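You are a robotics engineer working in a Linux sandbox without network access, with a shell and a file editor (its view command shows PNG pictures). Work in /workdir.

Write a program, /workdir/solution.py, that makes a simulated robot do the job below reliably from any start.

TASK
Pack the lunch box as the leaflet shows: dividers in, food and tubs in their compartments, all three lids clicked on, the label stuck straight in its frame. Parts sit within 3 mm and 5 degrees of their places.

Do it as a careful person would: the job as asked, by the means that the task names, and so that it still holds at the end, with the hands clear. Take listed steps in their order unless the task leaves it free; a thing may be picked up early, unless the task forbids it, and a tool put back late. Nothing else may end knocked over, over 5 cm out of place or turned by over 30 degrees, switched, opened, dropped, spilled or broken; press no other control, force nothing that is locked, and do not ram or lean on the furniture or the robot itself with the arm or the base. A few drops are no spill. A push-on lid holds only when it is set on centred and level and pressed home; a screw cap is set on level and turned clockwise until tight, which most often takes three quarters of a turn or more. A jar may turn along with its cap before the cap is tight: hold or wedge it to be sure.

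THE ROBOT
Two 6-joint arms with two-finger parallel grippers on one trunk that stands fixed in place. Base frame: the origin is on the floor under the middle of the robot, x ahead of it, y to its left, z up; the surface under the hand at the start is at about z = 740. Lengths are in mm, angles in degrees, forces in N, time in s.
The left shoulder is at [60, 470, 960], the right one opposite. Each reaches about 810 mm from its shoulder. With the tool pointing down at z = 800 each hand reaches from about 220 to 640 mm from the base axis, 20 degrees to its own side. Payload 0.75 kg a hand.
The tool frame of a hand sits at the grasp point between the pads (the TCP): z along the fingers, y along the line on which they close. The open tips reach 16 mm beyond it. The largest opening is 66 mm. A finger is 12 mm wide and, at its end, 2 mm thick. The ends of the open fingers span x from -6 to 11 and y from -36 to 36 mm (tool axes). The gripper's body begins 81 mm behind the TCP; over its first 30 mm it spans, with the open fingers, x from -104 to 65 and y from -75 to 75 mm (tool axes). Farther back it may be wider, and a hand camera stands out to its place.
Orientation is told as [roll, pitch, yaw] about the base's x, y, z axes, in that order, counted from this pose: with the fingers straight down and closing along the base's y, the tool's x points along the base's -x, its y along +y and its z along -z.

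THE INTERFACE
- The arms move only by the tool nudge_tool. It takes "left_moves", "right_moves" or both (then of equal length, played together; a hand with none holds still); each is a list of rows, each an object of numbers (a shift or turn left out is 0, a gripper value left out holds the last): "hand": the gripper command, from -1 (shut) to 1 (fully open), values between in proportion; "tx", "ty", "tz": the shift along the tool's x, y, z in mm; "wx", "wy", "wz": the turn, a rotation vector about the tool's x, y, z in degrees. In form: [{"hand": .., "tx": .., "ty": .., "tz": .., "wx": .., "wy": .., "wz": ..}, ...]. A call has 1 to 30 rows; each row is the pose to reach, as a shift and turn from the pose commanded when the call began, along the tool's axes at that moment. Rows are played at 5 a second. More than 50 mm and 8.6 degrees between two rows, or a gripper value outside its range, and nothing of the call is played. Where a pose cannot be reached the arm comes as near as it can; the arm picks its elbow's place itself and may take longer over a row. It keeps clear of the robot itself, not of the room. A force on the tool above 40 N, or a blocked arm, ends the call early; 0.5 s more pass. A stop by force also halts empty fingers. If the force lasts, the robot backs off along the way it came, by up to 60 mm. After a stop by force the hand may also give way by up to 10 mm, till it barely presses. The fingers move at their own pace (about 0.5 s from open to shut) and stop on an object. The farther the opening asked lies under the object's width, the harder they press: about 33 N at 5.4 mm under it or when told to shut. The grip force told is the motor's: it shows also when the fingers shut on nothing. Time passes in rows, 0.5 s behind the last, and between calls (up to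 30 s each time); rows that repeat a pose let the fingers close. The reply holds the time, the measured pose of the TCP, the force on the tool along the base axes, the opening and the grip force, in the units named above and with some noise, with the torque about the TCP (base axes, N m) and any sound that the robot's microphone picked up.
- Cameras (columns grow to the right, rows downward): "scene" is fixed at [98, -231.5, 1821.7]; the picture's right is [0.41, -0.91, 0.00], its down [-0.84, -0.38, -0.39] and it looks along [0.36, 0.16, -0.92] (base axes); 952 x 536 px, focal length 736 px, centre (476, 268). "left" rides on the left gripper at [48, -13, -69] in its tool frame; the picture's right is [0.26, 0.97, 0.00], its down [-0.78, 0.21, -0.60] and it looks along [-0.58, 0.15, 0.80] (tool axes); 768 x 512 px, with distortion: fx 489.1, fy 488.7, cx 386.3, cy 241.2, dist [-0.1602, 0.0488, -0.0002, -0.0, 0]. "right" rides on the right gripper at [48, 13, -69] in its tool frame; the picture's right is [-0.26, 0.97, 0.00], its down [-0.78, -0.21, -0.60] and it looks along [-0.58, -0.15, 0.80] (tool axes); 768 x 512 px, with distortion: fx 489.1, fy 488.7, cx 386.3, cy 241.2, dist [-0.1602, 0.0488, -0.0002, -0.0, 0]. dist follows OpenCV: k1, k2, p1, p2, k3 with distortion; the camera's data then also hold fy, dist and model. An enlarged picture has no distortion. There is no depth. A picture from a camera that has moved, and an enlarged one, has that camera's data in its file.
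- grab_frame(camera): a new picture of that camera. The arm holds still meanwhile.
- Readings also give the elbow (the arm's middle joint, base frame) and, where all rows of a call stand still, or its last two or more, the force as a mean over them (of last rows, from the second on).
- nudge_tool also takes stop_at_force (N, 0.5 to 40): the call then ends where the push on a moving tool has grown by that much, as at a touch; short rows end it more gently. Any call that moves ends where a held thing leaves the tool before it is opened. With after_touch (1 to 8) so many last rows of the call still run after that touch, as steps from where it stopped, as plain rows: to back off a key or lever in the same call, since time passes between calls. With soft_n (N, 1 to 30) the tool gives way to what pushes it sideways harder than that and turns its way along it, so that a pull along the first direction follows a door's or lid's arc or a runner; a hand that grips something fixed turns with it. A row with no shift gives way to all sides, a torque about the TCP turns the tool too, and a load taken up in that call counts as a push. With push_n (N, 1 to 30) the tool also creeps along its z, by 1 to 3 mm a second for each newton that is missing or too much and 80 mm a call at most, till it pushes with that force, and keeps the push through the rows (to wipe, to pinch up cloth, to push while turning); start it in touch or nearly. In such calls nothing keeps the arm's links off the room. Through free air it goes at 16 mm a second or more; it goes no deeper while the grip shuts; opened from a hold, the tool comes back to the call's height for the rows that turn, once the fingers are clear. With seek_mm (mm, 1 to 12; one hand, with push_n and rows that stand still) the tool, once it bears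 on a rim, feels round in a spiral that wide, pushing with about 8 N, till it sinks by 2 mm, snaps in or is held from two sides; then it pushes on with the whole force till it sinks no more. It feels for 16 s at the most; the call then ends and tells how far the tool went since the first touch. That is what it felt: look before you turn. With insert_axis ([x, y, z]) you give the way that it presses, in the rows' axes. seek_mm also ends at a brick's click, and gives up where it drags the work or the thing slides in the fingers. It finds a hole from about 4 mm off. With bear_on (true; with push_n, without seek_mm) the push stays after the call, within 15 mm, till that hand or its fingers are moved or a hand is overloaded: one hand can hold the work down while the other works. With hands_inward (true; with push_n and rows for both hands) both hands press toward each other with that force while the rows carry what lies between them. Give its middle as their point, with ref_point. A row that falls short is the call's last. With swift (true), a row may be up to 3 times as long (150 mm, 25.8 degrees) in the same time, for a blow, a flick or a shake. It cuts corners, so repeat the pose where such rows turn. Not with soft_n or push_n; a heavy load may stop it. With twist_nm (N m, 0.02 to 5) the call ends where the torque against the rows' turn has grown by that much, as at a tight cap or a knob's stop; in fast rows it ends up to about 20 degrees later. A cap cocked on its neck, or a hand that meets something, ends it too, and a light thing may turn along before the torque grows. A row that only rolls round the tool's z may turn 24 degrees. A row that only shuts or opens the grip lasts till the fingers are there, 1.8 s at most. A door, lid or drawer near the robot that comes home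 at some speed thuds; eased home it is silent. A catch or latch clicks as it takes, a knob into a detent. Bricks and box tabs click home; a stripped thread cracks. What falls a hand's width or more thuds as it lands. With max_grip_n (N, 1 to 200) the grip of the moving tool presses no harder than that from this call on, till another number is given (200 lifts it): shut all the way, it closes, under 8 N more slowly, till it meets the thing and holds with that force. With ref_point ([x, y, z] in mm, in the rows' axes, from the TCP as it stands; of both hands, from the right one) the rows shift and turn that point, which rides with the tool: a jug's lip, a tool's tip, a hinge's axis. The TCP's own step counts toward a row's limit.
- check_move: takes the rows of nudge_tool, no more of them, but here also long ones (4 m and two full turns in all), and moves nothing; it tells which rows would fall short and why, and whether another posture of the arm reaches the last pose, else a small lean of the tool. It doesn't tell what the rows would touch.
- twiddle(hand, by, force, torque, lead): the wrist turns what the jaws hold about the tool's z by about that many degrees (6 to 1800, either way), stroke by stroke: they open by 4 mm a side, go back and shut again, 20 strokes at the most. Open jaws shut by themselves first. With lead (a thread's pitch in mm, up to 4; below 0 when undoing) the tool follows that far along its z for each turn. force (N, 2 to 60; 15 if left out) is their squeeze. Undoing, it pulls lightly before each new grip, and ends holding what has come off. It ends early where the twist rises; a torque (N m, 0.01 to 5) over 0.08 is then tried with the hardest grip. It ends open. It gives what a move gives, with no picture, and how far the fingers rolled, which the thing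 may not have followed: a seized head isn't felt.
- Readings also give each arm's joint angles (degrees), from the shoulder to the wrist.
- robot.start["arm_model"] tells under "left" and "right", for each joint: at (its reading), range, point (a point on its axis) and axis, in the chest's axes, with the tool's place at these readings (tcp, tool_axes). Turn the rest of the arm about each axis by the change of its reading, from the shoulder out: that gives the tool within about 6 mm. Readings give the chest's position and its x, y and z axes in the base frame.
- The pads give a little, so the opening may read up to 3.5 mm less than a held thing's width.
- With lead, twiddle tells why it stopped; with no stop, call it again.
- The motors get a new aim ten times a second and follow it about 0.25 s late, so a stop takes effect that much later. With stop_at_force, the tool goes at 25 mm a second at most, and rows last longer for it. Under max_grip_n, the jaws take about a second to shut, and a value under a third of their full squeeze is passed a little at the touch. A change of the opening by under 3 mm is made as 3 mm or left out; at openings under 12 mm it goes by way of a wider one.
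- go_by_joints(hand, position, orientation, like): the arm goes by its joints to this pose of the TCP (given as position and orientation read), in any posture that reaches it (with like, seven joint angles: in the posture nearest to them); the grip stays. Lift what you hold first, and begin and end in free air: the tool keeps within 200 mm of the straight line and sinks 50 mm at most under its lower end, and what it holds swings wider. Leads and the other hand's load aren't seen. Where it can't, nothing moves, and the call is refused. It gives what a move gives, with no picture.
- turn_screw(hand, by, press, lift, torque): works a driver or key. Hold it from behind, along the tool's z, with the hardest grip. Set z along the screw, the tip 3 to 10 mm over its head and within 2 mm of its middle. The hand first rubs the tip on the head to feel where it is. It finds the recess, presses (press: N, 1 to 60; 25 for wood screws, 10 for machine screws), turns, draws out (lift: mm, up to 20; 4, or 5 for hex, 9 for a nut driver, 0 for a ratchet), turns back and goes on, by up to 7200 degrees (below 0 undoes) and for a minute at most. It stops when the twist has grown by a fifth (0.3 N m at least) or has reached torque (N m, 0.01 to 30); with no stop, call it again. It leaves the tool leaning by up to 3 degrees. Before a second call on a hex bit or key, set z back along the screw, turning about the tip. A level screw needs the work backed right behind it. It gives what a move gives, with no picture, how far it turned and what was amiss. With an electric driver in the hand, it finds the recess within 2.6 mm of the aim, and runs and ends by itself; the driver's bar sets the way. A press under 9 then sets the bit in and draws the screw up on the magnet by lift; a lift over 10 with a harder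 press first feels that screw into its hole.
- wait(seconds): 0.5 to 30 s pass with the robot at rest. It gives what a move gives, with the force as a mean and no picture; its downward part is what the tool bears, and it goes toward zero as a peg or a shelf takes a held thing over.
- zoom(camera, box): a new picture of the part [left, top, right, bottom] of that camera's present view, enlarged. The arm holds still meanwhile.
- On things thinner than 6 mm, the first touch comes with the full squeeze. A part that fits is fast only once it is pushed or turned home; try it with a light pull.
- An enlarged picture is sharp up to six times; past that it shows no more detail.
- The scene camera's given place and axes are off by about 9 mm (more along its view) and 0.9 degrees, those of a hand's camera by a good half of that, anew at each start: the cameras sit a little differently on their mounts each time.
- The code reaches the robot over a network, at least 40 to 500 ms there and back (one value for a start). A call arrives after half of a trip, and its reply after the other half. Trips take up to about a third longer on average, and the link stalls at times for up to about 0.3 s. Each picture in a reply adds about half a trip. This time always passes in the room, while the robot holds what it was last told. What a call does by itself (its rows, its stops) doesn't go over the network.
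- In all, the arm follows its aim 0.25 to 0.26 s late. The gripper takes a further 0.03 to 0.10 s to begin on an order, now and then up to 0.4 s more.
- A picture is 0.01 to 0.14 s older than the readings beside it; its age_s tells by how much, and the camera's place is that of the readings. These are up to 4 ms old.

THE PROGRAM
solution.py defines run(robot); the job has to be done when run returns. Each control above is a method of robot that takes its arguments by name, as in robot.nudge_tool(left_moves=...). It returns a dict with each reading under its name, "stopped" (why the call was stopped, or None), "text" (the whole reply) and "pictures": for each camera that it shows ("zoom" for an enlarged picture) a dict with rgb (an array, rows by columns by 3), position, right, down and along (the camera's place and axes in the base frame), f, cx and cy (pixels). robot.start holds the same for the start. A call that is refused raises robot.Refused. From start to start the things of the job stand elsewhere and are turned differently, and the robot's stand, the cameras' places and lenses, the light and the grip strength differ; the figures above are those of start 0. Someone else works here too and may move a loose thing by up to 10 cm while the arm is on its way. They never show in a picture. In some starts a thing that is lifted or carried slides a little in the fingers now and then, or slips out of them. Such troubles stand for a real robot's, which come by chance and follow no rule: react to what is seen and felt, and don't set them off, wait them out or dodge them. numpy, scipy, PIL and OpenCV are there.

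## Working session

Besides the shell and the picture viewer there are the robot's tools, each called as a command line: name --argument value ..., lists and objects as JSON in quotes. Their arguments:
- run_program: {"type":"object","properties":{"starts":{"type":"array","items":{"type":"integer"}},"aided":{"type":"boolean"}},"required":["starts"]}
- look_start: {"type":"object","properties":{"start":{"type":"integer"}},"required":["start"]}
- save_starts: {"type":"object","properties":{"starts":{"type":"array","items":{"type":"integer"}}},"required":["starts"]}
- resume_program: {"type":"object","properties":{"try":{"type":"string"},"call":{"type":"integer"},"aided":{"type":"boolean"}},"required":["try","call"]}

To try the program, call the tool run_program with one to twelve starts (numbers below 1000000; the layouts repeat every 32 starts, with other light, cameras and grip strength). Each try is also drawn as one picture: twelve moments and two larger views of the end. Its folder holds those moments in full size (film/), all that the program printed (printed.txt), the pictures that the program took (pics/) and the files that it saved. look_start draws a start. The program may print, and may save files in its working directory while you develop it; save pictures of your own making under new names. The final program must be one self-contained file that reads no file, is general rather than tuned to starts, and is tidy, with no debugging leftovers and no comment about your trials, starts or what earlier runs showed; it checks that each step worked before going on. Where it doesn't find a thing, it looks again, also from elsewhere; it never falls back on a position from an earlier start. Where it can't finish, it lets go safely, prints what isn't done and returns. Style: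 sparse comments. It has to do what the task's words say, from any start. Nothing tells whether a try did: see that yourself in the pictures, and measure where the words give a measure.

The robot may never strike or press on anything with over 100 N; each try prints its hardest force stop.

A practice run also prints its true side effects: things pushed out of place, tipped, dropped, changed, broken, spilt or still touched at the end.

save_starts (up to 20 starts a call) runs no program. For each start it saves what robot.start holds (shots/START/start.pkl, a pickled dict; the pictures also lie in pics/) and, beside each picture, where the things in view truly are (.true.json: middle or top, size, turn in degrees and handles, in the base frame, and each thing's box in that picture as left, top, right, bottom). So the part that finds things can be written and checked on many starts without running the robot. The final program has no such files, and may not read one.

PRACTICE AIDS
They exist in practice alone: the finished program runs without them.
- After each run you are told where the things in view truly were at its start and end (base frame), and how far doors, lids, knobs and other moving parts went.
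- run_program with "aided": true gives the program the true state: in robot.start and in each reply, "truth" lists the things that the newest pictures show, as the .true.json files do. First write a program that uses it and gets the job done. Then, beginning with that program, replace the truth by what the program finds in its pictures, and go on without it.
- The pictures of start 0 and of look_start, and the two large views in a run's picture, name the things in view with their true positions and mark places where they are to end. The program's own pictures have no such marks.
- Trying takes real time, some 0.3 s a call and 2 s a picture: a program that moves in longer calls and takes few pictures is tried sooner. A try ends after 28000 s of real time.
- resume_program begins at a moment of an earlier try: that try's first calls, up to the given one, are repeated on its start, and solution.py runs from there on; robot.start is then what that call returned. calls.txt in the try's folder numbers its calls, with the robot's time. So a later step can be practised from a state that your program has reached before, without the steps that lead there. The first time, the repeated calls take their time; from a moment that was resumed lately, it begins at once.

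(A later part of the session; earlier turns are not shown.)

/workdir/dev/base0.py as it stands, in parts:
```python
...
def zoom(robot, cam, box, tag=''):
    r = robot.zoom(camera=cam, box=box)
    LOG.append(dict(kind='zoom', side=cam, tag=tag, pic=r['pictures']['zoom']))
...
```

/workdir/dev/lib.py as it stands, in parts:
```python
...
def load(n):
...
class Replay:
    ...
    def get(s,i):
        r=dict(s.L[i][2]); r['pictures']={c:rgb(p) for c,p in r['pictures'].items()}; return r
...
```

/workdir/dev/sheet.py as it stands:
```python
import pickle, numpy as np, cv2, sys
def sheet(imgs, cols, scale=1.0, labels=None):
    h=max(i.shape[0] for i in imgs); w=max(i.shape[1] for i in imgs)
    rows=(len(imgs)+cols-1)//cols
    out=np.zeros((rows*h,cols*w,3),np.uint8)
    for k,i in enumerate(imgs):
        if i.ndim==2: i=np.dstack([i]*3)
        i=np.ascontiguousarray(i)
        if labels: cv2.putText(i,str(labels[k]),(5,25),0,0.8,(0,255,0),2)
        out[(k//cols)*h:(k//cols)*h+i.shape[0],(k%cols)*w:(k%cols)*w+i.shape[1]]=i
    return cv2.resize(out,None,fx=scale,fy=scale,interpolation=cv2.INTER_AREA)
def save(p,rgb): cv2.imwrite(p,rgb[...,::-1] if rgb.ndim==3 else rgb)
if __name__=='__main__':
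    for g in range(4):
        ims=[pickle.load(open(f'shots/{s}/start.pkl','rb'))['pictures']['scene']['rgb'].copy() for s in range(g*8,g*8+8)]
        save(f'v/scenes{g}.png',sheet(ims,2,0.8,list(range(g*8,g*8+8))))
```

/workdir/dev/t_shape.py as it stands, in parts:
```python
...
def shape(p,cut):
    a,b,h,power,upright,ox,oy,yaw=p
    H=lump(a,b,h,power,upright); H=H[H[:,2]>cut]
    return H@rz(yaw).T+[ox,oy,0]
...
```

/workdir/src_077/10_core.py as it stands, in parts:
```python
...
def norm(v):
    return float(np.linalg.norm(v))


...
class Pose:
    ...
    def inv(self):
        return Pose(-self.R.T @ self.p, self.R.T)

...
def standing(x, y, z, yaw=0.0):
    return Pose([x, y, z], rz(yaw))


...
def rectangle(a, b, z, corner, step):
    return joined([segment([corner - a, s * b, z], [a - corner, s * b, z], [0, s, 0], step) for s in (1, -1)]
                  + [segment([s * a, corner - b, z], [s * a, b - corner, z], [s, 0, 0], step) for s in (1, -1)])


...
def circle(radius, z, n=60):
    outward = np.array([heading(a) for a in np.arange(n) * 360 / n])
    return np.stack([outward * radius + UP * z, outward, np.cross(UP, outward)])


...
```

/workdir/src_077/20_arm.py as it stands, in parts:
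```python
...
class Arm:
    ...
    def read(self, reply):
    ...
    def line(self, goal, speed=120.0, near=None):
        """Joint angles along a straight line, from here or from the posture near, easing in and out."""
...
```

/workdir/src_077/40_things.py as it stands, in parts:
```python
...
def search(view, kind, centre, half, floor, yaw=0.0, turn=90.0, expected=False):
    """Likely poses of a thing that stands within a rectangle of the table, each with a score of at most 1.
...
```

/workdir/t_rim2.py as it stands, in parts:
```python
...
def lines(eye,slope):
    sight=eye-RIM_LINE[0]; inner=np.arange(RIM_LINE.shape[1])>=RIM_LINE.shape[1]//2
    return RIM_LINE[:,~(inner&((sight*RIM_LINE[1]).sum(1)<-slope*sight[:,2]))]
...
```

View /workdir/v/a.png

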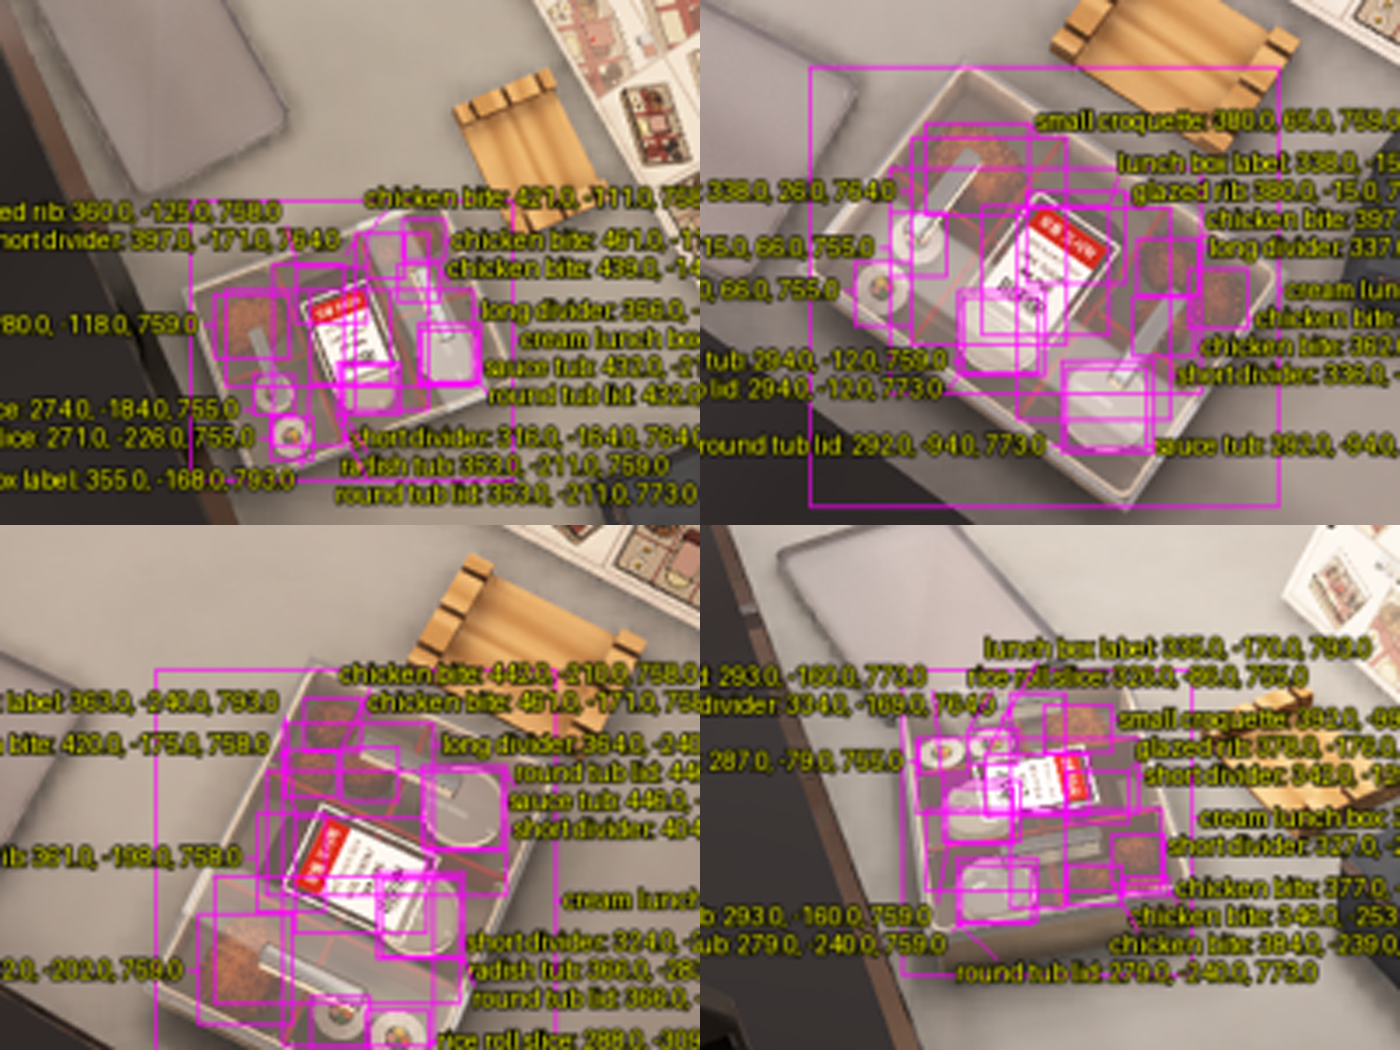

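View /workdir/v/b.png

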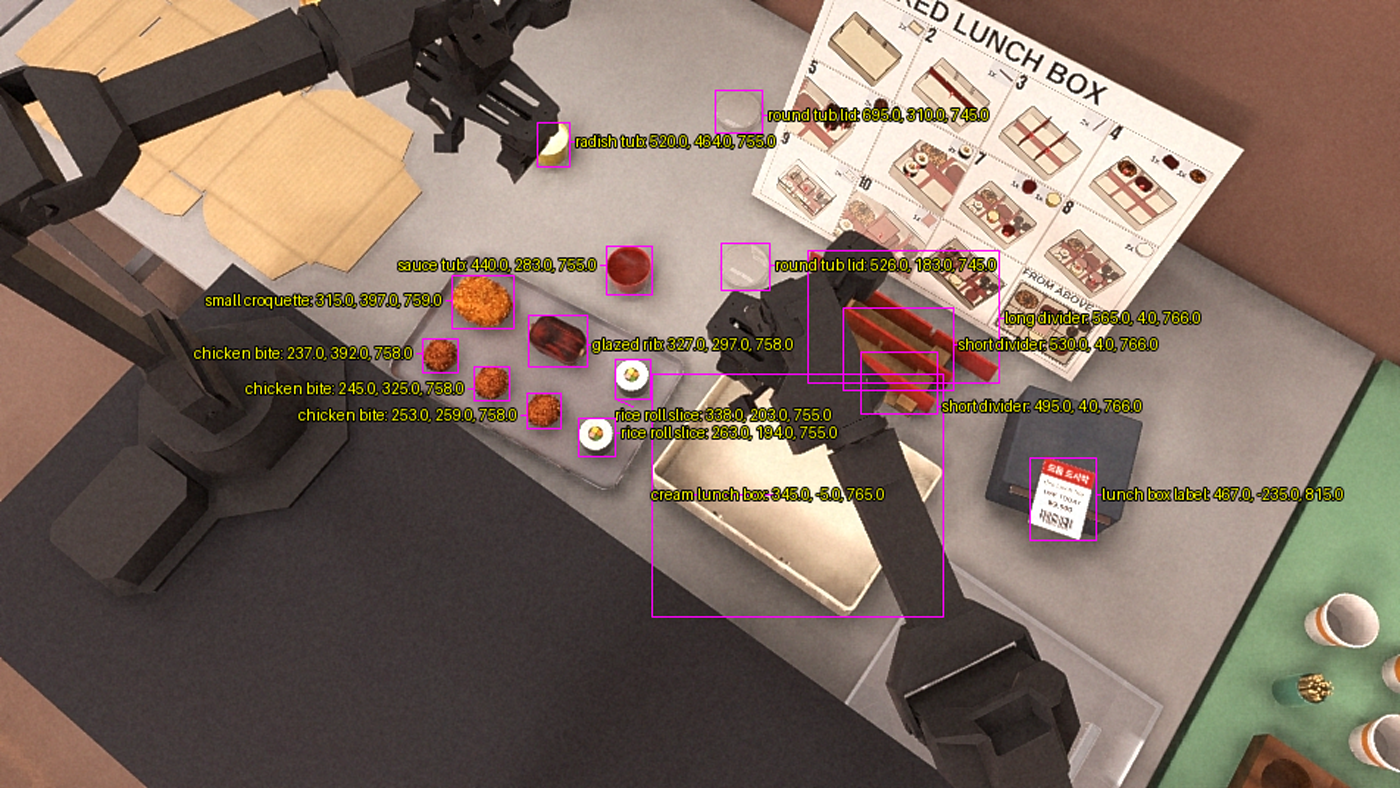

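```bash
cd /workdir && ls runs/077_start403/pics | head -30 | tr '\n' ' '; ls v | head -50 | tr '\n' ' '; ls dev | tr '\n' ' '
```

```text
000_left.json 000_left.png 000_right.json 000_right.png 000_scene.json 000_scene.png 004_scene.json 004_scene.png 005_zoom.json 005_zoom.png 015_right.json 015_right.png 019_right.json 019_right.png 023_right.json 023_right.png 027_right.json 027_right.png 031_right.json 031_right.png 034_right.json 034_right.png 039_right.json 039_right.png 050_left.json 050_left.png 054_left.json 054_left.png 058_left.json 058_left.png a.png b.png s1.png s2.png s3.png scenes0.png scenes1.png scenes2.png scenes3.png trim_start0.png trim_start2.png trim_start31.png trim_start8.png balks.py band.npy base0.py build.sh cal0.pkl cal0.py cal007.pkl cal1.py cal2.py calls.py e077.txt ed.py ev.py ev.sh fing.py food.pkl kin0.py lagfit.py leaf.py lib.py lint.py log.sh m.py mkdata.py moved.py scene007.pkl score.py score2.py see.py servo_log.py sheet.py shift.py stiff.py stiff2.py sum.sh surv.py t_23.py t_band.py t_bias.py t_box.py t_cal.py t_cal2.py t_cal3.py t_cal4.py t_choose.py t_cmd.py t_creep.py t_crop.py t_drift.py t_ends.py t_fit.py t_guide.py t_hand.py t_hand2.py t_joint.py t_lab.py t_lab2.py t_label.py t_last.py t_lid.py t_lid2.py t_lid3.py t_lid4.py t_lids.py t_look.py t_mask.py t_piv.py t_plan.py t_prof.py t_rel.py t_relay.py t_rib.py t_room.py t_route.py t_scene.py t_scene2.py t_search.py t_shape.py t_slips.py t_slips2.py t_slot.py t_spot.py t_stats.py t_trim.py t_tub.py t_tum.py t_tum2.py t_tum3.py vis0.py wrap.py x_all.py x_big.py x_big2.py x_close.py x_common.py x_div.py x_drop.py x_first.py x_hook.py x_lab.py x_lab2.py x_lab3.py x_lab_common.py x_lid.py x_lid2.py x_look.py x_over.py x_pack.py x_probe.py x_rel.py x_servo.py x_survey.py x_tubs.py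 x_tum.py x_zoom.py 
```

```bash
cd /workdir && python3 -c "
import cv2,numpy as np,glob
T=[]
for s in (403,401,400):
    f=sorted(glob.glob('runs/077_start%d/pics/*_zoom.png'%s))[0]; im=cv2.imread(f); T.append(cv2.resize(im,(520,int(520*im.shape[0]/im.shape[1])),interpolation=cv2.INTER_AREA))
h=max(t.shape[0] for t in T); T=[np.vstack([t,np.zeros((h-t.shape[0],520,3),np.uint8)]) for t in T]
cv2.imwrite('v/a.png',np.hstack(T))"; head -30 dev/leaf.py; find . -iname "*leaf*" | head
```

```text
exec(open('/workdir/dev/lib.py').read())
T=[]
for s in range(200,232):
    st=start(s); p=st['pictures']['scene']; v=View(p,true_scene(s))
    d=[t['centre'] for t in truth(s) if 'divider' in t['name']]
    if not d: continue
    back=max(c[0] for c in d)+60; my=np.mean([c[1] for c in d])
    top,seen,grid=v.flat(v.rgb,(back+10,my+230),(130,560),TABLE,3.0)
    im=np.clip(top*200/np.percentile(top,97),0,255).astype(np.uint8)
    im[(np.abs(grid[...,0]-back)<1.6)&(np.abs(grid[...,1]-my)<270)]=(0,255,0)
    im=np.ascontiguousarray(im[::-1,::-1]); cv2.putText(im,'%d %d %d'%(s,back,my),(2,12),0,0.45,(0,255,255),1); T.append(im[...,::-1])
while len(T)%4: T.append(T[0]*0)
cv2.imwrite('/workdir/v/a.png',np.vstack([np.hstack(T[k:k+4]) for k in range(0,len(T),4)])); print(len(T))
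./dev/leaf.py
```

View /workdir/v/a.png

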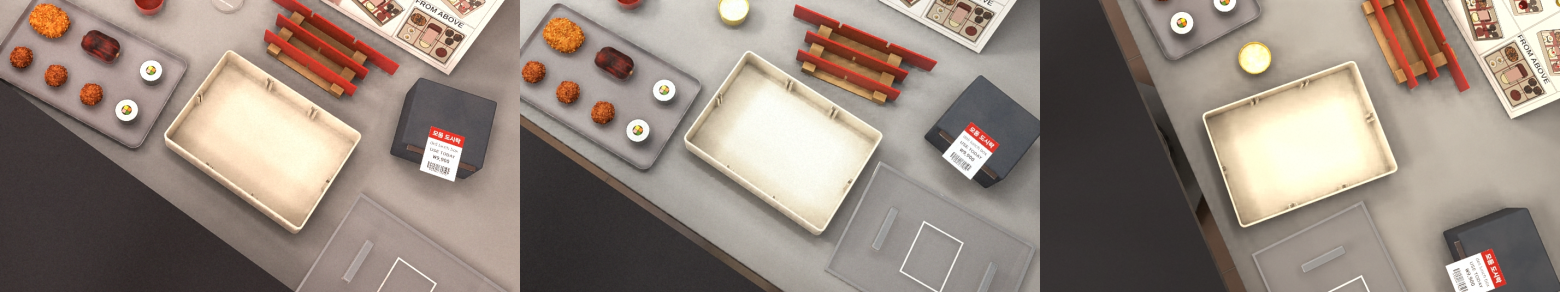

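```bash
cd /workdir && cat > dev/bias.py <<'EOF'
exec(open('/workdir/dev/lib.py').read())
from scipy.optimize import least_squares
import re,collections
W={'long divider':[(0,0)],'short divider':[(-40,0),(40,0)],'small croquette':[(-80,43)],'glazed rib':[(0,43)],'chicken bite':[(61,61.5),(100,61.5),(80.5,25)],
 'rice roll slice':[(-80,-63),(-80,-23)],'radish tub':[(0,-43)],'sauce tub':[(80,-43)],'lunch box label':[(0,0)]}
S=collections.defaultdict(list); M=collections.defaultdict(list)
def one(b,items,tag):
    def errs(x,y,yaw):
        B=standing(x,y,0,yaw).inv(); out=[]
        for n,p in items:
            q=B(np.r_[p[:2],0])[:2]; w=min(W[n],key=lambda w:norm(q-w)); out.append((n,w,q-w))
        return out
    yaw=min((b[2],b[2]+180),key=lambda y:sum(norm(e[2]) for e in errs(b[0],b[1],y)))
    wt=np.array([0.5 if 'divider' in n else 1.2 for n,_ in items])[:,None]
    r=least_squares(lambda x:np.r_[(np.array([e[2] for e in errs(b[0]+x[0],b[1]+x[1],yaw+x[2])])/wt).ravel(),x/0.29],np.zeros(3),bounds=(-.5,.5)).x
    E=errs(b[0]+r[0],b[1]+r[1],yaw+r[2])
    for n,w,e in E: S[n,w].append(e)
    return E
for r in sys.argv[1:]:
  if r.endswith('.txt'):
    N=['long divider']+['short divider']*2+['small croquette','glazed rib']+['rice roll slice']*2+['chicken bite']*3+['radish tub','sauce tub','lunch box label']
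    for l in open(r):
        v=list(map(float,l.split()))[1:]; b=[v.pop(0) for _ in range(3)]; it=[]
        for n in N:
            it.append((n,np.array([v.pop(0),v.pop(0)])))
            if n.split()[-1] in('croquette','rib','label'): v.pop(0)
        one(b,it,r)
    continue
  for d in sorted(glob.glob('/workdir/runs/%03d_*'%int(r))):
    n=os.path.basename(d); txt=open(d+'/dev.txt').read()
    if 'DONE' not in txt or n=='075_start161': continue
    T=[x['truth'] for _,_,x in load(n) if x.get('truth') and x['pictures']][-1]
    b=[t for t in T if 'cream' in t['name']][0]
    E=one([*b['centre'][:2],b['yaw']],[(t['name'],np.array(t['centre'],float)) for t in T if t['name'] in W],n)
    L=re.findall(r'lies (croquette|rib|chicken bite|rice roll|closed tub) \w+ \[ *(\S+) +(\S+) *\]',txt)[-9:]
    for (nm,x,y),key in zip(L,[('small croquette',(-80,43)),('glazed rib',(0,43))]+[('chicken bite',w) for w in W['chicken bite']]+[('rice roll slice',w) for w in W['rice roll slice']]+[('radish tub',(0,-43)),('sauce tub',(80,-43))]):
        e=[e for a,w,e in E if (a,w)==key]
        if e: M[key].append(np.r_[float(x),float(y),e[0]])
for k,v in S.items():
    v=np.array(v); m=np.array(M[k]) if M[k] else None
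    print('%-16s %-13s n%d mean'%(k[0],k[1],len(v)),v.mean(0),'sd',v.std(0),'max %.1f'%np.linalg.norm(v,axis=1).max(),'' if m is None else '| seen %s true-seen %s sd %s'%(m[:,:2].mean(0),(m[:,2:]-m[:,:2]).mean(0),(m[:,2:]-m[:,:2]).std(0)))
EOF
python3 dev/bias.py 73 75 76 dev/e077.txt
```

```text
long divider     (0, 0)        n47 mean [ 0.04 -0.01] sd [0.24 0.28] max 0.8 
short divider    (40, 0)       n47 mean [ 0.46 -0.12] sd [0.36 0.38] max 1.2 
short divider    (-40, 0)      n47 mean [-0.49  0.13] sd [0.39 0.37] max 1.4 
small croquette  (-80, 43)     n47 mean [ 0.01 -0.08] sd [0.76 0.74] max 2.1 | seen [-0.01 -0.34] true-seen [-0.04  0.22] sd [0.47 0.52]
glazed rib       (0, 43)       n47 mean [ 0.01 -0.32] sd [0.8  0.77] max 2.0 | seen [ 0.17 -0.12] true-seen [-0.06 -0.16] sd [0.4  0.32]
rice roll slice  (-80, -23)    n47 mean [ 0.15 -0.43] sd [0.8 0.7] max 2.1 | seen [ 0.09 -0.34] true-seen [ 0.08 -0.16] sd [0.45 0.41]
rice roll slice  (-80, -63)    n47 mean [ 0.15 -0.21] sd [0.71 0.72] max 2.0 | seen [ 0.17 -0.14] true-seen [ 0.02 -0.07] sd [0.43 0.42]
chicken bite     (80.5, 25)    n47 mean [-0.14  0.34] sd [0.68 0.99] max 2.6 | seen [0.1  0.09] true-seen [-0.1   0.09] sd [0.35 0.52]
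chicken bite     (100, 61.5)   n47 mean [-0.48  0.09] sd [0.79 0.81] max 2.5 | seen [-0.4   0.13] true-seen [-0.08 -0.17] sd [0.44 0.5 ]
chicken bite     (61, 61.5)    n47 mean [-0.35 -0.43] sd [0.83 0.79] max 2.4 | seen [-0.11  0.15] true-seen [-0.13 -0.5 ] sd [0.56 0.48]
radish tub       (0, -43)      n47 mean [0.01 0.14] sd [0.79 0.87] max 2.5 | seen [0.17 0.16] true-seen [-0.13  0.02] sd [0.34 0.52]
sauce tub        (80, -43)     n47 mean [-0.02 -0.23] sd [0.75 0.74] max 2.0 | seen [ 0.09 -0.02] true-seen [-0.09 -0.16] sd [0.31 0.51]
lunch box label  (0, 0)        n47 mean [0.28 0.15] sd [0.83 0.72] max 2.1 
```

```bash
cd /workdir && cat dev/x_zoom.py | head -30; ls runs | head -12 | tr '\n' ' '; for d in runs/00[1-4]_*; do echo $d $(ls $d/pics/*zoom.png 2>/dev/null | wc -l); done; ls *.md notes* 2>/dev/null
```

```text
def run(robot):
    c = Job(robot, leaflet())
    for a in c.arms: c.park(a, ASIDE)
    box = find_box(c.scene()); c.scene_white = table_tint(c.wide, box)
    T = robot.start['truth']; b = [t for t in T if 'cream' in t['name']][0]
    c.scene_pose = c.scene_on_box(standing(*b['centre'][:2], TABLE, b['yaw']))
    c.scene(np.mean([t['centre'] for t in T if 'bite' in t['name'] or 'rib' in t['name'] or 'roll' in t['name']], 0), (130, 170))
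003_start0 004_start0 005_start0 005_start12 005_start3 006_start3 007_start2 008_start2 009_start2 010_start2 011_start2 012_start13 runs/003_start0 13
runs/004_start0 0
```

```bash
cd /workdir && cat runs/003_start0/solution.py | head -50; ls runs/003_start0/pics/*zoom.png | tr '\n' ' '; python3 -c "
import cv2,glob,numpy as np
T=[cv2.resize(cv2.imread(f),(300,200),interpolation=cv2.INTER_AREA) for f in sorted(glob.glob('runs/003_start0/pics/*zoom.png'))]
while len(T)%5: T.append(T[0]*0)
cv2.imwrite('v/a.png',np.vstack([np.hstack(T[k:k+5]) for k in range(0,len(T),5)]))"
```

```text
import numpy as np
def run(robot):
    r = robot.nudge_tool(right_moves=[{"ty": -40*k, "tz": -5*k} for k in range(1,7)], left_moves=[{"ty": 30*k, "tx": 15*k} for k in range(1,7)])
    print(r["text"])
    print({k: type(v) for k, v in r.items()}, list(r["pictures"]))
    r = robot.zoom(camera="scene", box=[460, 0, 800, 230]); print(r["text"], {k:(v if k!='rgb' else v.shape) for k,v in r["pictures"]["zoom"].items()})
    for b in ([490,0,650,90],[630,10,790,120],[470,50,630,140],[610,80,770,170],[465,100,625,190],[580,130,740,220]):
        r = robot.zoom(camera="scene", box=b)
    for b in ([490,170,660,270],[410,250,630,410],[680,240,810,350],[610,330,840,536],[290,90,470,220],[200,200,400,370]):
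        r = robot.zoom(camera="scene", box=b)
runs/003_start0/pics/002_zoom.png runs/003_start0/pics/003_zoom.png runs/003_start0/pics/004_zoom.png runs/003_start0/pics/005_zoom.png runs/003_start0/pics/006_zoom.png runs/003_start0/pics/007_zoom.png runs/003_start0/pics/008_zoom.png runs/003_start0/pics/010_zoom.png runs/003_start0/pics/011_zoom.png runs/003_start0/pics/012_zoom.png runs/003_start0/pics/013_zoom.png runs/003_start0/pics/014_zoom.png runs/003_start0/pics/015_zoom.png 
```

View /workdir/runs/003_start0/pics/008_zoom.png

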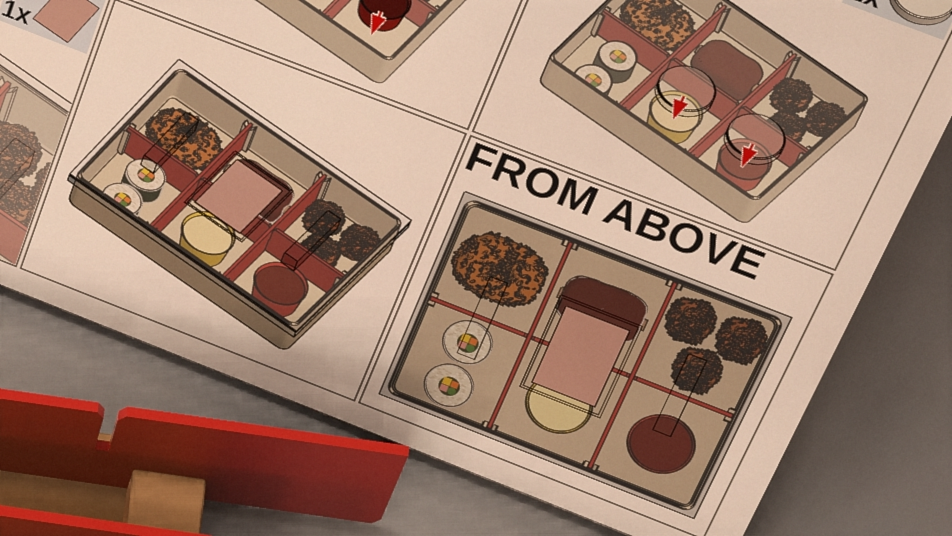

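```bash
cd /workdir && cat > dev/panel.py <<'EOF'
import cv2,numpy as np,sys
from scipy.ndimage import map_coordinates
from scipy.optimize import least_squares
def rect(im,quad,S=5,M=8):
    g=im.astype(np.float32).mean(2); C=np.float32([[-127,92.5],[127,92.5],[127,-92.5],[-127,-92.5]]); quad=np.float32(quad)
    for _ in range(3):
        H=cv2.getPerspectiveTransform(C,quad); lines=[]
        for k in range(4):
            a,b=C[k],C[(k+1)%4]; n=np.array([-(b-a)[1],(b-a)[0]]); n/=np.linalg.norm(n); pts=[]
            for t in np.linspace(0.05,0.95,60):
                o=np.arange(-2,2.01,0.05); P=cv2.perspectiveTransform(np.float32([a+(b-a)*t+o[:,None]*n]),H)[0]
                v=map_coordinates(g,[P[:,1],P[:,0]],order=3); pts.append(P[np.argmin(v+3*np.abs(o))])
            vx,vy,x,y=cv2.fitLine(np.float32(pts),cv2.DIST_HUBER,0,.01,.01).ravel(); lines.append(np.cross([x,y,1],[x+vx,y+vy,1]))
        quad=np.float32([(lambda p:p[:2]/p[2])(np.cross(lines[k-1],lines[k])) for k in range(4)])
    H=cv2.getPerspectiveTransform(np.float32((C*[1,-1]+[127+M,92.5+M])*S),quad)
    return cv2.warpPerspective(im,H,(int((254+2*M)*S),int((185+2*M)*S)),flags=cv2.INTER_CUBIC|cv2.WARP_INVERSE_MAP),quad
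def px(x,y,S=5,M=8): return (int(round((x+127+M)*S*16)),int(round((92.5+M-y)*S*16)))
if __name__=='__main__':
    out,q=rect(cv2.imread('runs/003_start0/pics/008_zoom.png'),[(464,192),(791,317),(697,518),(379,393)]); print(q)
    cv2.imwrite('v/panel.png',out); o=out.copy()
    for x,y,r in ((61,61.5,17.9),(100,61.5,17.9),(80.5,25,17.9),(-80,-23,18.5),(-80,-63,18.5),(0,-43,25),(80,-43,25)): cv2.circle(o,px(x,y),int(r*5*16),(0,255,0),1,cv2.LINE_AA,4)
    for x in(-40.5,40.5): cv2.line(o,px(x,-85),px(x,85),(255,255,0),1,cv2.LINE_AA,4)
    cv2.rectangle(o,px(-123,88.5),px(123,-88.5),(255,255,0),1,cv2.LINE_AA,4); cv2.rectangle(o,px(-25,35),px(25,-35),(255,255,0),1,cv2.LINE_AA,4)
    cv2.imwrite('v/a.png',o)
EOF
python3 dev/panel.py
```

```text
[[464.15024 190.92827]
 [791.21204 317.1418 ]
 [693.41614 517.9759 ]
 [378.78156 393.2809 ]]
```

View /workdir/v/a.png

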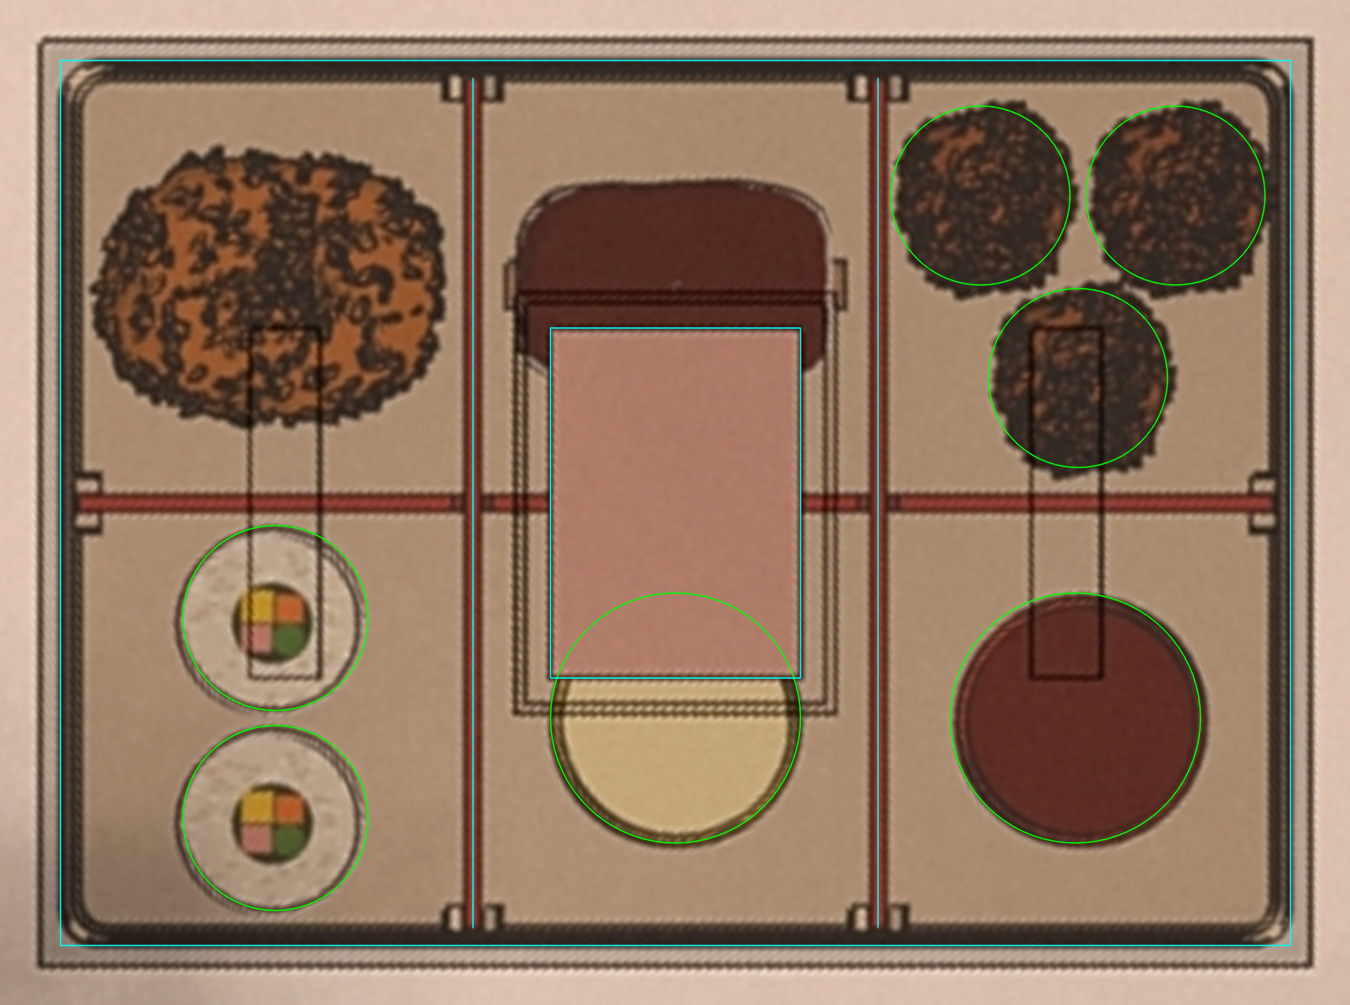

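```bash
cd /workdir && cat > dev/panel2.py <<'EOF'
import cv2,numpy as np
from scipy.ndimage import map_coordinates,gaussian_filter
from scipy.optimize import least_squares
im=cv2.imread('v/panel.png').astype(np.float32); g=gaussian_filter(im.mean(2),1.0); S=5
def at(img,x,y): return map_coordinates(img,[(100.5-y)*S,(x+135)*S],order=1)
def ring(x,y,r,angles=range(0,360,4),img=g,w=2.0,mode='dark'):
    for _ in range(3):
        P=[]
        for a in np.radians(list(angles)):
            rr=np.arange(r-w,r+w,0.05); v=at(img,x+rr*np.cos(a),y+rr*np.sin(a)); k=np.argmin(v) if mode=='dark' else np.argmax(np.gradient(v))
            P.append((x+rr[k]*np.cos(a),y+rr[k]*np.sin(a)))
        P=np.array(P); f=least_squares(lambda p:np.hypot(*(P-p[:2]).T)-p[2],[x,y,r],loss='soft_l1',f_scale=0.3); x,y,r=f.x
    return np.round(f.x,2),round(np.median(np.abs(f.fun)),2)
print('roll',ring(-81,-23.5,18.5,mode='edge'),ring(-81,-63.5,18.5,mode='edge'),ring(-81,-23.5,18.3),ring(-81,-63.5,18.3))
print('filling',ring(-81,-23.5,8,mode='edge'),ring(-81,-63.5,8,mode='edge'))
print('sauce',ring(81,-43.5,25.5,mode='edge')); print('radish',ring(0,-43.5,25.5,range(-190,10,3),mode='edge'))
for c in((61.5,61.5),(100.5,61.5),(81,25)): print('bite',ring(*c,18.5,w=2.5,mode='edge'))
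def patch(x,y): 
    o=np.arange(-13,13,0.2); X,Y=np.meshgrid(o,o); return at(g,x+X,y+Y)*(np.hypot(X,Y)<13)
ref=patch(61.5,61.5)
for c in((100.5,61.5),(81,25)):
    print('rel',np.round(least_squares(lambda p:(patch(*p)-ref).ravel(),c,loss='soft_l1',f_scale=5,diff_step=1e-3).x-[61.5,61.5],2))
def line(x0,y0,dx,dy,w):
    o=np.arange(-w,w,0.05); red=im[...,2]-im[...,1]; v=np.mean([at(red,x0+o*dx+t*dy,y0+o*dy+t*dx) for t in np.arange(-8,8,0.5)],0); v=np.clip(v-(v.max()+np.median(v))/2,0,None); return round((v*o).sum()/v.sum()+x0*dx+y0*dy,2)
print('dividers',line(-40.5,-60,1,0,4),line(-40.5,70,1,0,4),line(40.5,-60,1,0,4),line(40.5,20,1,0,4),line(-100,0,0,1,4),line(100,0,0,1,4))
dark=cv2.morphologyEx(np.uint8(g<105),cv2.MORPH_OPEN,np.ones((3,3)))
sat=np.uint8((g<115)|((im[...,2]-im[...,0])/(im[...,2]+im[...,0])>0.36)); sub=sat[130:440,86:455]; sub=cv2.morphologyEx(sub,cv2.MORPH_OPEN,np.ones((9,9)))
c=max(cv2.findContours(sub,0,1)[0],key=cv2.contourArea)+[86,130]; m=cv2.moments(c); x,y,w,h=cv2.boundingRect(c)
print('croq centroid',m['m10']/m['m00']/S-135,100.5-m['m01']/m['m00']/S,'bbox',(x+w/2-.5)/S-135,100.5-(y+h/2-.5)/S,w/S,h/S)
EOF
python3 dev/panel2.py
```

```text
roll (array([-81.37, -23.36,  18.73]), np.float64(0.3)) (array([-81.34, -63.45,  18.78]), np.float64(0.28)) (array([-81.33, -23.32,  18.08]), np.float64(0.26)) (array([-81.37, -63.47,  18.1 ]), np.float64(0.29))
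filling (array([-80.55, -24.09,   8.16]), np.float64(0.09)) (array([-80.62, -64.16,   8.16]), np.float64(0.05))
sauce (array([ 81.22, -43.73,  25.47]), np.float64(0.1))
radish (array([  0.06, -43.82,  25.44]), np.float64(0.06))
bite (array([62.07, 60.6 , 19.06]), np.float64(0.76))
bite (array([101.85,  60.59,  19.39]), np.float64(0.72))
bite (array([81.5 , 24.46, 19.  ]), np.float64(0.72))
rel [ 3.905e+01 -1.000e-02]
rel [ 19.57 -36.07]
dividers -40.54 -40.54 40.6 40.61 -0.04 -0.0
croq centroid -80.73605166560642 42.75710968236028 bbox -81.4 43.0 71.4 57.2
```

```bash
cd /workdir && python3 - <<'EOF'
import glob,re,numpy as np,collections
np.set_printoptions(precision=2,suppress=True)
S=collections.defaultdict(list); B=[]
for d in sorted(glob.glob('runs/07[3-6]_*')+glob.glob('runs/06*_*')):
    try: t=open(d+'/dev.txt').read()
    except OSError: continue
    for n,x,y in re.findall(r"SURVEY (.+?) \[.*array\(\[ *(\S+) *, +(\S+) *\]",t):
        e=np.array([-float(y),float(x)])
        if np.abs(e).max()<3: S[n].append(e)
    for x,y,tx,ty,yaw in re.findall(r"lies chicken bite True \[ *(\S+) +(\S+) *\] \S+ \('true', array\(\[ *(\S+) *, +(\S+) *, +\S+ *\]\), (\S+), 0\)",t):
        B.append([float(x)-float(tx),float(y)-float(ty),float(yaw)])
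for n,v in S.items(): print(n,len(v),np.mean(v,0),np.std(v,0))
B=np.array(B); B=B[np.abs(B[:,:2]).max(1)<3]; print(len(B))
for a in range(-90,90,20):
    m=(B[:,2]>=a)&(B[:,2]<a+20); print(a,m.sum(),B[m,:2].mean(0),B[m,:2].std(0))
EOF
```

```text
Traceback (most recent call last):
  File "<stdin>", line 8, in <module>
ValueError: could not convert string to float: '-0.41]))'
```

```bash
cd /workdir && python3 - <<'EOF'
import glob,re,numpy as np,collections
np.set_printoptions(precision=2,suppress=True)
S=collections.defaultdict(list); B=[]; F=r'(-?[\d.]+)'
for d in sorted(glob.glob('runs/07[3-6]_*')+glob.glob('runs/06*_*')):
    try: t=open(d+'/dev.txt').read()
    except OSError: continue
    for n,x,y in re.findall(r"SURVEY (.+?) \[.*array\(\[ *%s *, +%s *\]"%(F,F),t):
        e=np.array([-float(y),float(x)])
        if np.abs(e).max()<3: S[n].append(e)
    for x,y,tx,ty,yaw in re.findall(r"lies chicken bite True \[ *%s +%s *\] \S+ \('true', array\(\[ *%s *, +%s *, +%s *\]\), %s, 0\)"%(F,F,F,F,'-?[0-9.]+',F),t):
        B.append([float(x)-float(tx),float(y)-float(ty),float(yaw)])
for n,v in S.items(): print(n,len(v),np.mean(v,0),np.std(v,0))
B=np.array(B); B=B[np.abs(B[:,:2]).max(1)<3]; print(len(B))
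for a in range(-90,90,20):
    m=(B[:,2]>=a)&(B[:,2]<a+20); print(a,m.sum(),B[m,:2].mean(0),B[m,:2].std(0))
EOF
```

```text
long divider 19 [-0.14  0.35] [1.17 1.4 ]
short divider 37 [-0.28  0.54] [1.05 1.3 ]
rib 19 [-0.08 -0.05] [1.56 1.78]
chicken bite 62 [0.23 0.01] [1.25 1.71]
rice roll 42 [-0.62  0.27] [1.2  1.65]
sauce tub 20 [-0.72  0.32] [1.16 1.7 ]
label 17 [-0.13  0.14] [1.02 1.04]
croquette 23 [0.13 0.01] [1.25 1.73]
radish tub 21 [-0.52  0.13] [0.93 1.69]
tub lid 26 [-0.45 -0.33] [1.57 1.37]
1551
-90 215 [0.44 0.11] [0.59 0.61]
-70 206 [0.33 0.24] [0.44 0.75]
-50 329 [0.11 0.11] [0.51 0.7 ]
-30 154 [-0.15  0.47] [0.49 0.57]
-10 207 [0.07 0.14] [0.43 0.54]
10 75 [-0.17 -0.06] [0.61 0.69]
30 76 [0.11 0.41] [0.44 0.6 ]
50 173 [ 0.27 -0.16] [0.48 0.49]
70 102 [0.38 0.26] [0.6  0.75]
```

```bash
cd /workdir && python3 - <<'EOF'
import glob,re,numpy as np,collections
np.set_printoptions(precision=2,suppress=True)
F=r'(-?[\d.]+)'
for kind in ('chicken bite','rice roll','croquette','rib'):
  A=[];E=[]
  for d in sorted(glob.glob('runs/07[0-6]_*')+glob.glob('runs/06*_*')):
    try: t=open(d+'/dev.txt').read().split('\n')
    except OSError: continue
    box=yaw=None; seen=collections.defaultdict(list)
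    for l in t:
        m=re.search(r'sight box \[.*?\] %s score'%F,l)
        if m: box=float(m[1])
        m=re.search(r'traced %s .*\[\(.*\), %s, %s\)\]'%(kind,F,F),l) or re.search(r'traced %s .*\[\(\[.*\], %s, %s\)\]'%(kind,F,F),l)
        if m: yaw=float(m[1])
        m=re.search(r"lies %s True \[ *%s +%s *\] \S+ \('true', array\(\[ *%s *, +%s *, +\S+ *\]\), \S+, 0\)"%(kind,F,F,F,F),l)
        if m and box is not None and yaw is not None:
            x,y,tx,ty=map(float,m.groups()); seen[round((yaw-box)/4)].append([x-tx,y-ty,yaw-box])
    for v in seen.values():
        x,y,a=np.median(v,0); c,s=np.cos(np.radians(a)),np.sin(np.radians(a))
        if max(abs(x),abs(y))<2.5: A+=[[1,0,c,-s],[0,1,s,c]]; E+=[x,y]
  A=np.array(A,float);E=np.array(E); p=np.linalg.lstsq(A,E,rcond=None)[0]; r=E-A@p
  print(kind,len(E)//2,'const',p[:2],'body offset',p[2:],'+-',np.sqrt(np.diag(np.linalg.pinv(A.T@A)))[2]*r.std(),'sd',E.std(),r.std())
EOF
```

```text
chicken bite 180 const [0.12 0.1 ] body offset [-0.04  0.12] +- 0.052974608997053786 sd 0.5957051895354833 0.5907094424101101
rice roll 105 const [ 0.09 -0.21] body offset [-0.16  0.33] +- 0.08397951452738497 sd 0.4874514941854969 0.4667044765916394
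croquette 58 const [ 0.3 -0.4] body offset [-0.13  0.35] +- 0.12955069521032342 sd 0.6415934520967962 0.6009429346853127
rib 57 const [0.14 0.19] body offset [-0.04 -0.13] +- 0.09151235165296587 sd 0.42811776455705747 0.42408718769985987
```

```bash
cd /workdir && cat > dev/panel3.py <<'EOF'
exec(open('dev/panel2.py').read().split("print('roll'")[0])
o=np.arange(-24,24.01,0.1); X,Y=np.meshgrid(o,-o)
C=np.array([(61.5,61.5),(100.55,61.5),(81.05,25.43)])
lum=im.mean(2); sat=(im[...,2]-im[...,0])/(im[...,2]+im[...,0])
ground=np.where(sat>0.34,60,lum)
P=[at(ground,x+X,y+Y) for x,y in C]; both=np.max(P,0)
m=np.uint8(both<100); m=cv2.morphologyEx(m,cv2.MORPH_OPEN,np.ones((5,5))); c=max(cv2.findContours(m,0,1)[0],key=cv2.contourArea); M=cv2.moments(c)
print('centroid',M['m10']/M['m00']/10-24,24-M['m01']/M['m00']/10,'r',np.sqrt(M['m00']/np.pi)/10); x,y,w,h=cv2.boundingRect(c); print('bbox',(x+w/2-.5)/10-24,24-(y+h/2-.5)/10,w/10,h/10)
v=cv2.cvtColor(np.uint8(both),cv2.COLOR_GRAY2BGR); cv2.drawContours(v,[c],0,(0,255,0)); cv2.drawMarker(v,(240,240),(0,0,255))
ims=[v]
import glob,json
for f in sorted(glob.glob('runs/076_start172/pics/*_left.png')+glob.glob('runs/076_start172/pics/*_right.png')): pass
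cv2.imwrite('v/a.png',np.hstack(ims))
EOF
python3 dev/panel3.py; python3 - <<'EOF'
import json
for t in json.load(open('/workdir/shots/200/pics/000_scene.true.json'))['things']:
    if any(w in t['name'] for w in('bite','croq','rib','roll','tub','box','divider')): print(t['name'],t['size'],t['centre'])
EOF
```

```text
centroid 0.5863526633582907 -0.8508091196567698 r 19.053743925750148
bbox 0.6499999999999986 -0.9499999999999993 37.2 39.8
cream lunch box [246.0, 177.0, 50.0] [366.0, -174.0, 765.0]
long divider [239.0, 3.0, 40.0] [602.0, -125.0, 766.0]
short divider [170.0, 3.0, 40.0] [532.0, -125.0, 766.0]
short divider [170.0, 3.0, 40.0] [567.0, -125.0, 766.0]
small croquette [67.0, 46.0, 30.0] [350.0, 251.0, 759.0]
glazed rib [63.0, 38.0, 28.0] [351.0, 151.0, 758.0]
rice roll slice [37.0, 37.0, 22.0] [352.0, 55.0, 755.0]
rice roll slice [37.0, 37.0, 22.0] [276.0, 55.0, 755.0]
chicken bite [32.0, 34.0, 28.0] [272.0, 254.0, 758.0]
chicken bite [32.0, 34.0, 28.0] [272.0, 187.0, 758.0]
chicken bite [32.0, 34.0, 28.0] [273.0, 120.0, 758.0]
radish tub [50.0, 50.0, 30.0] [476.0, 39.0, 755.0]
sauce tub [50.0, 50.0, 30.0] [579.0, 37.0, 755.0]
lunch box label [50.0, 70.0, 0.0] [486.0, -459.0, 815.0]
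round tub lid [58.0, 58.0, 11.0] [733.0, 214.0, 745.0]
round tub lid [58.0, 58.0, 11.0] [599.0, 274.0, 745.0]
```

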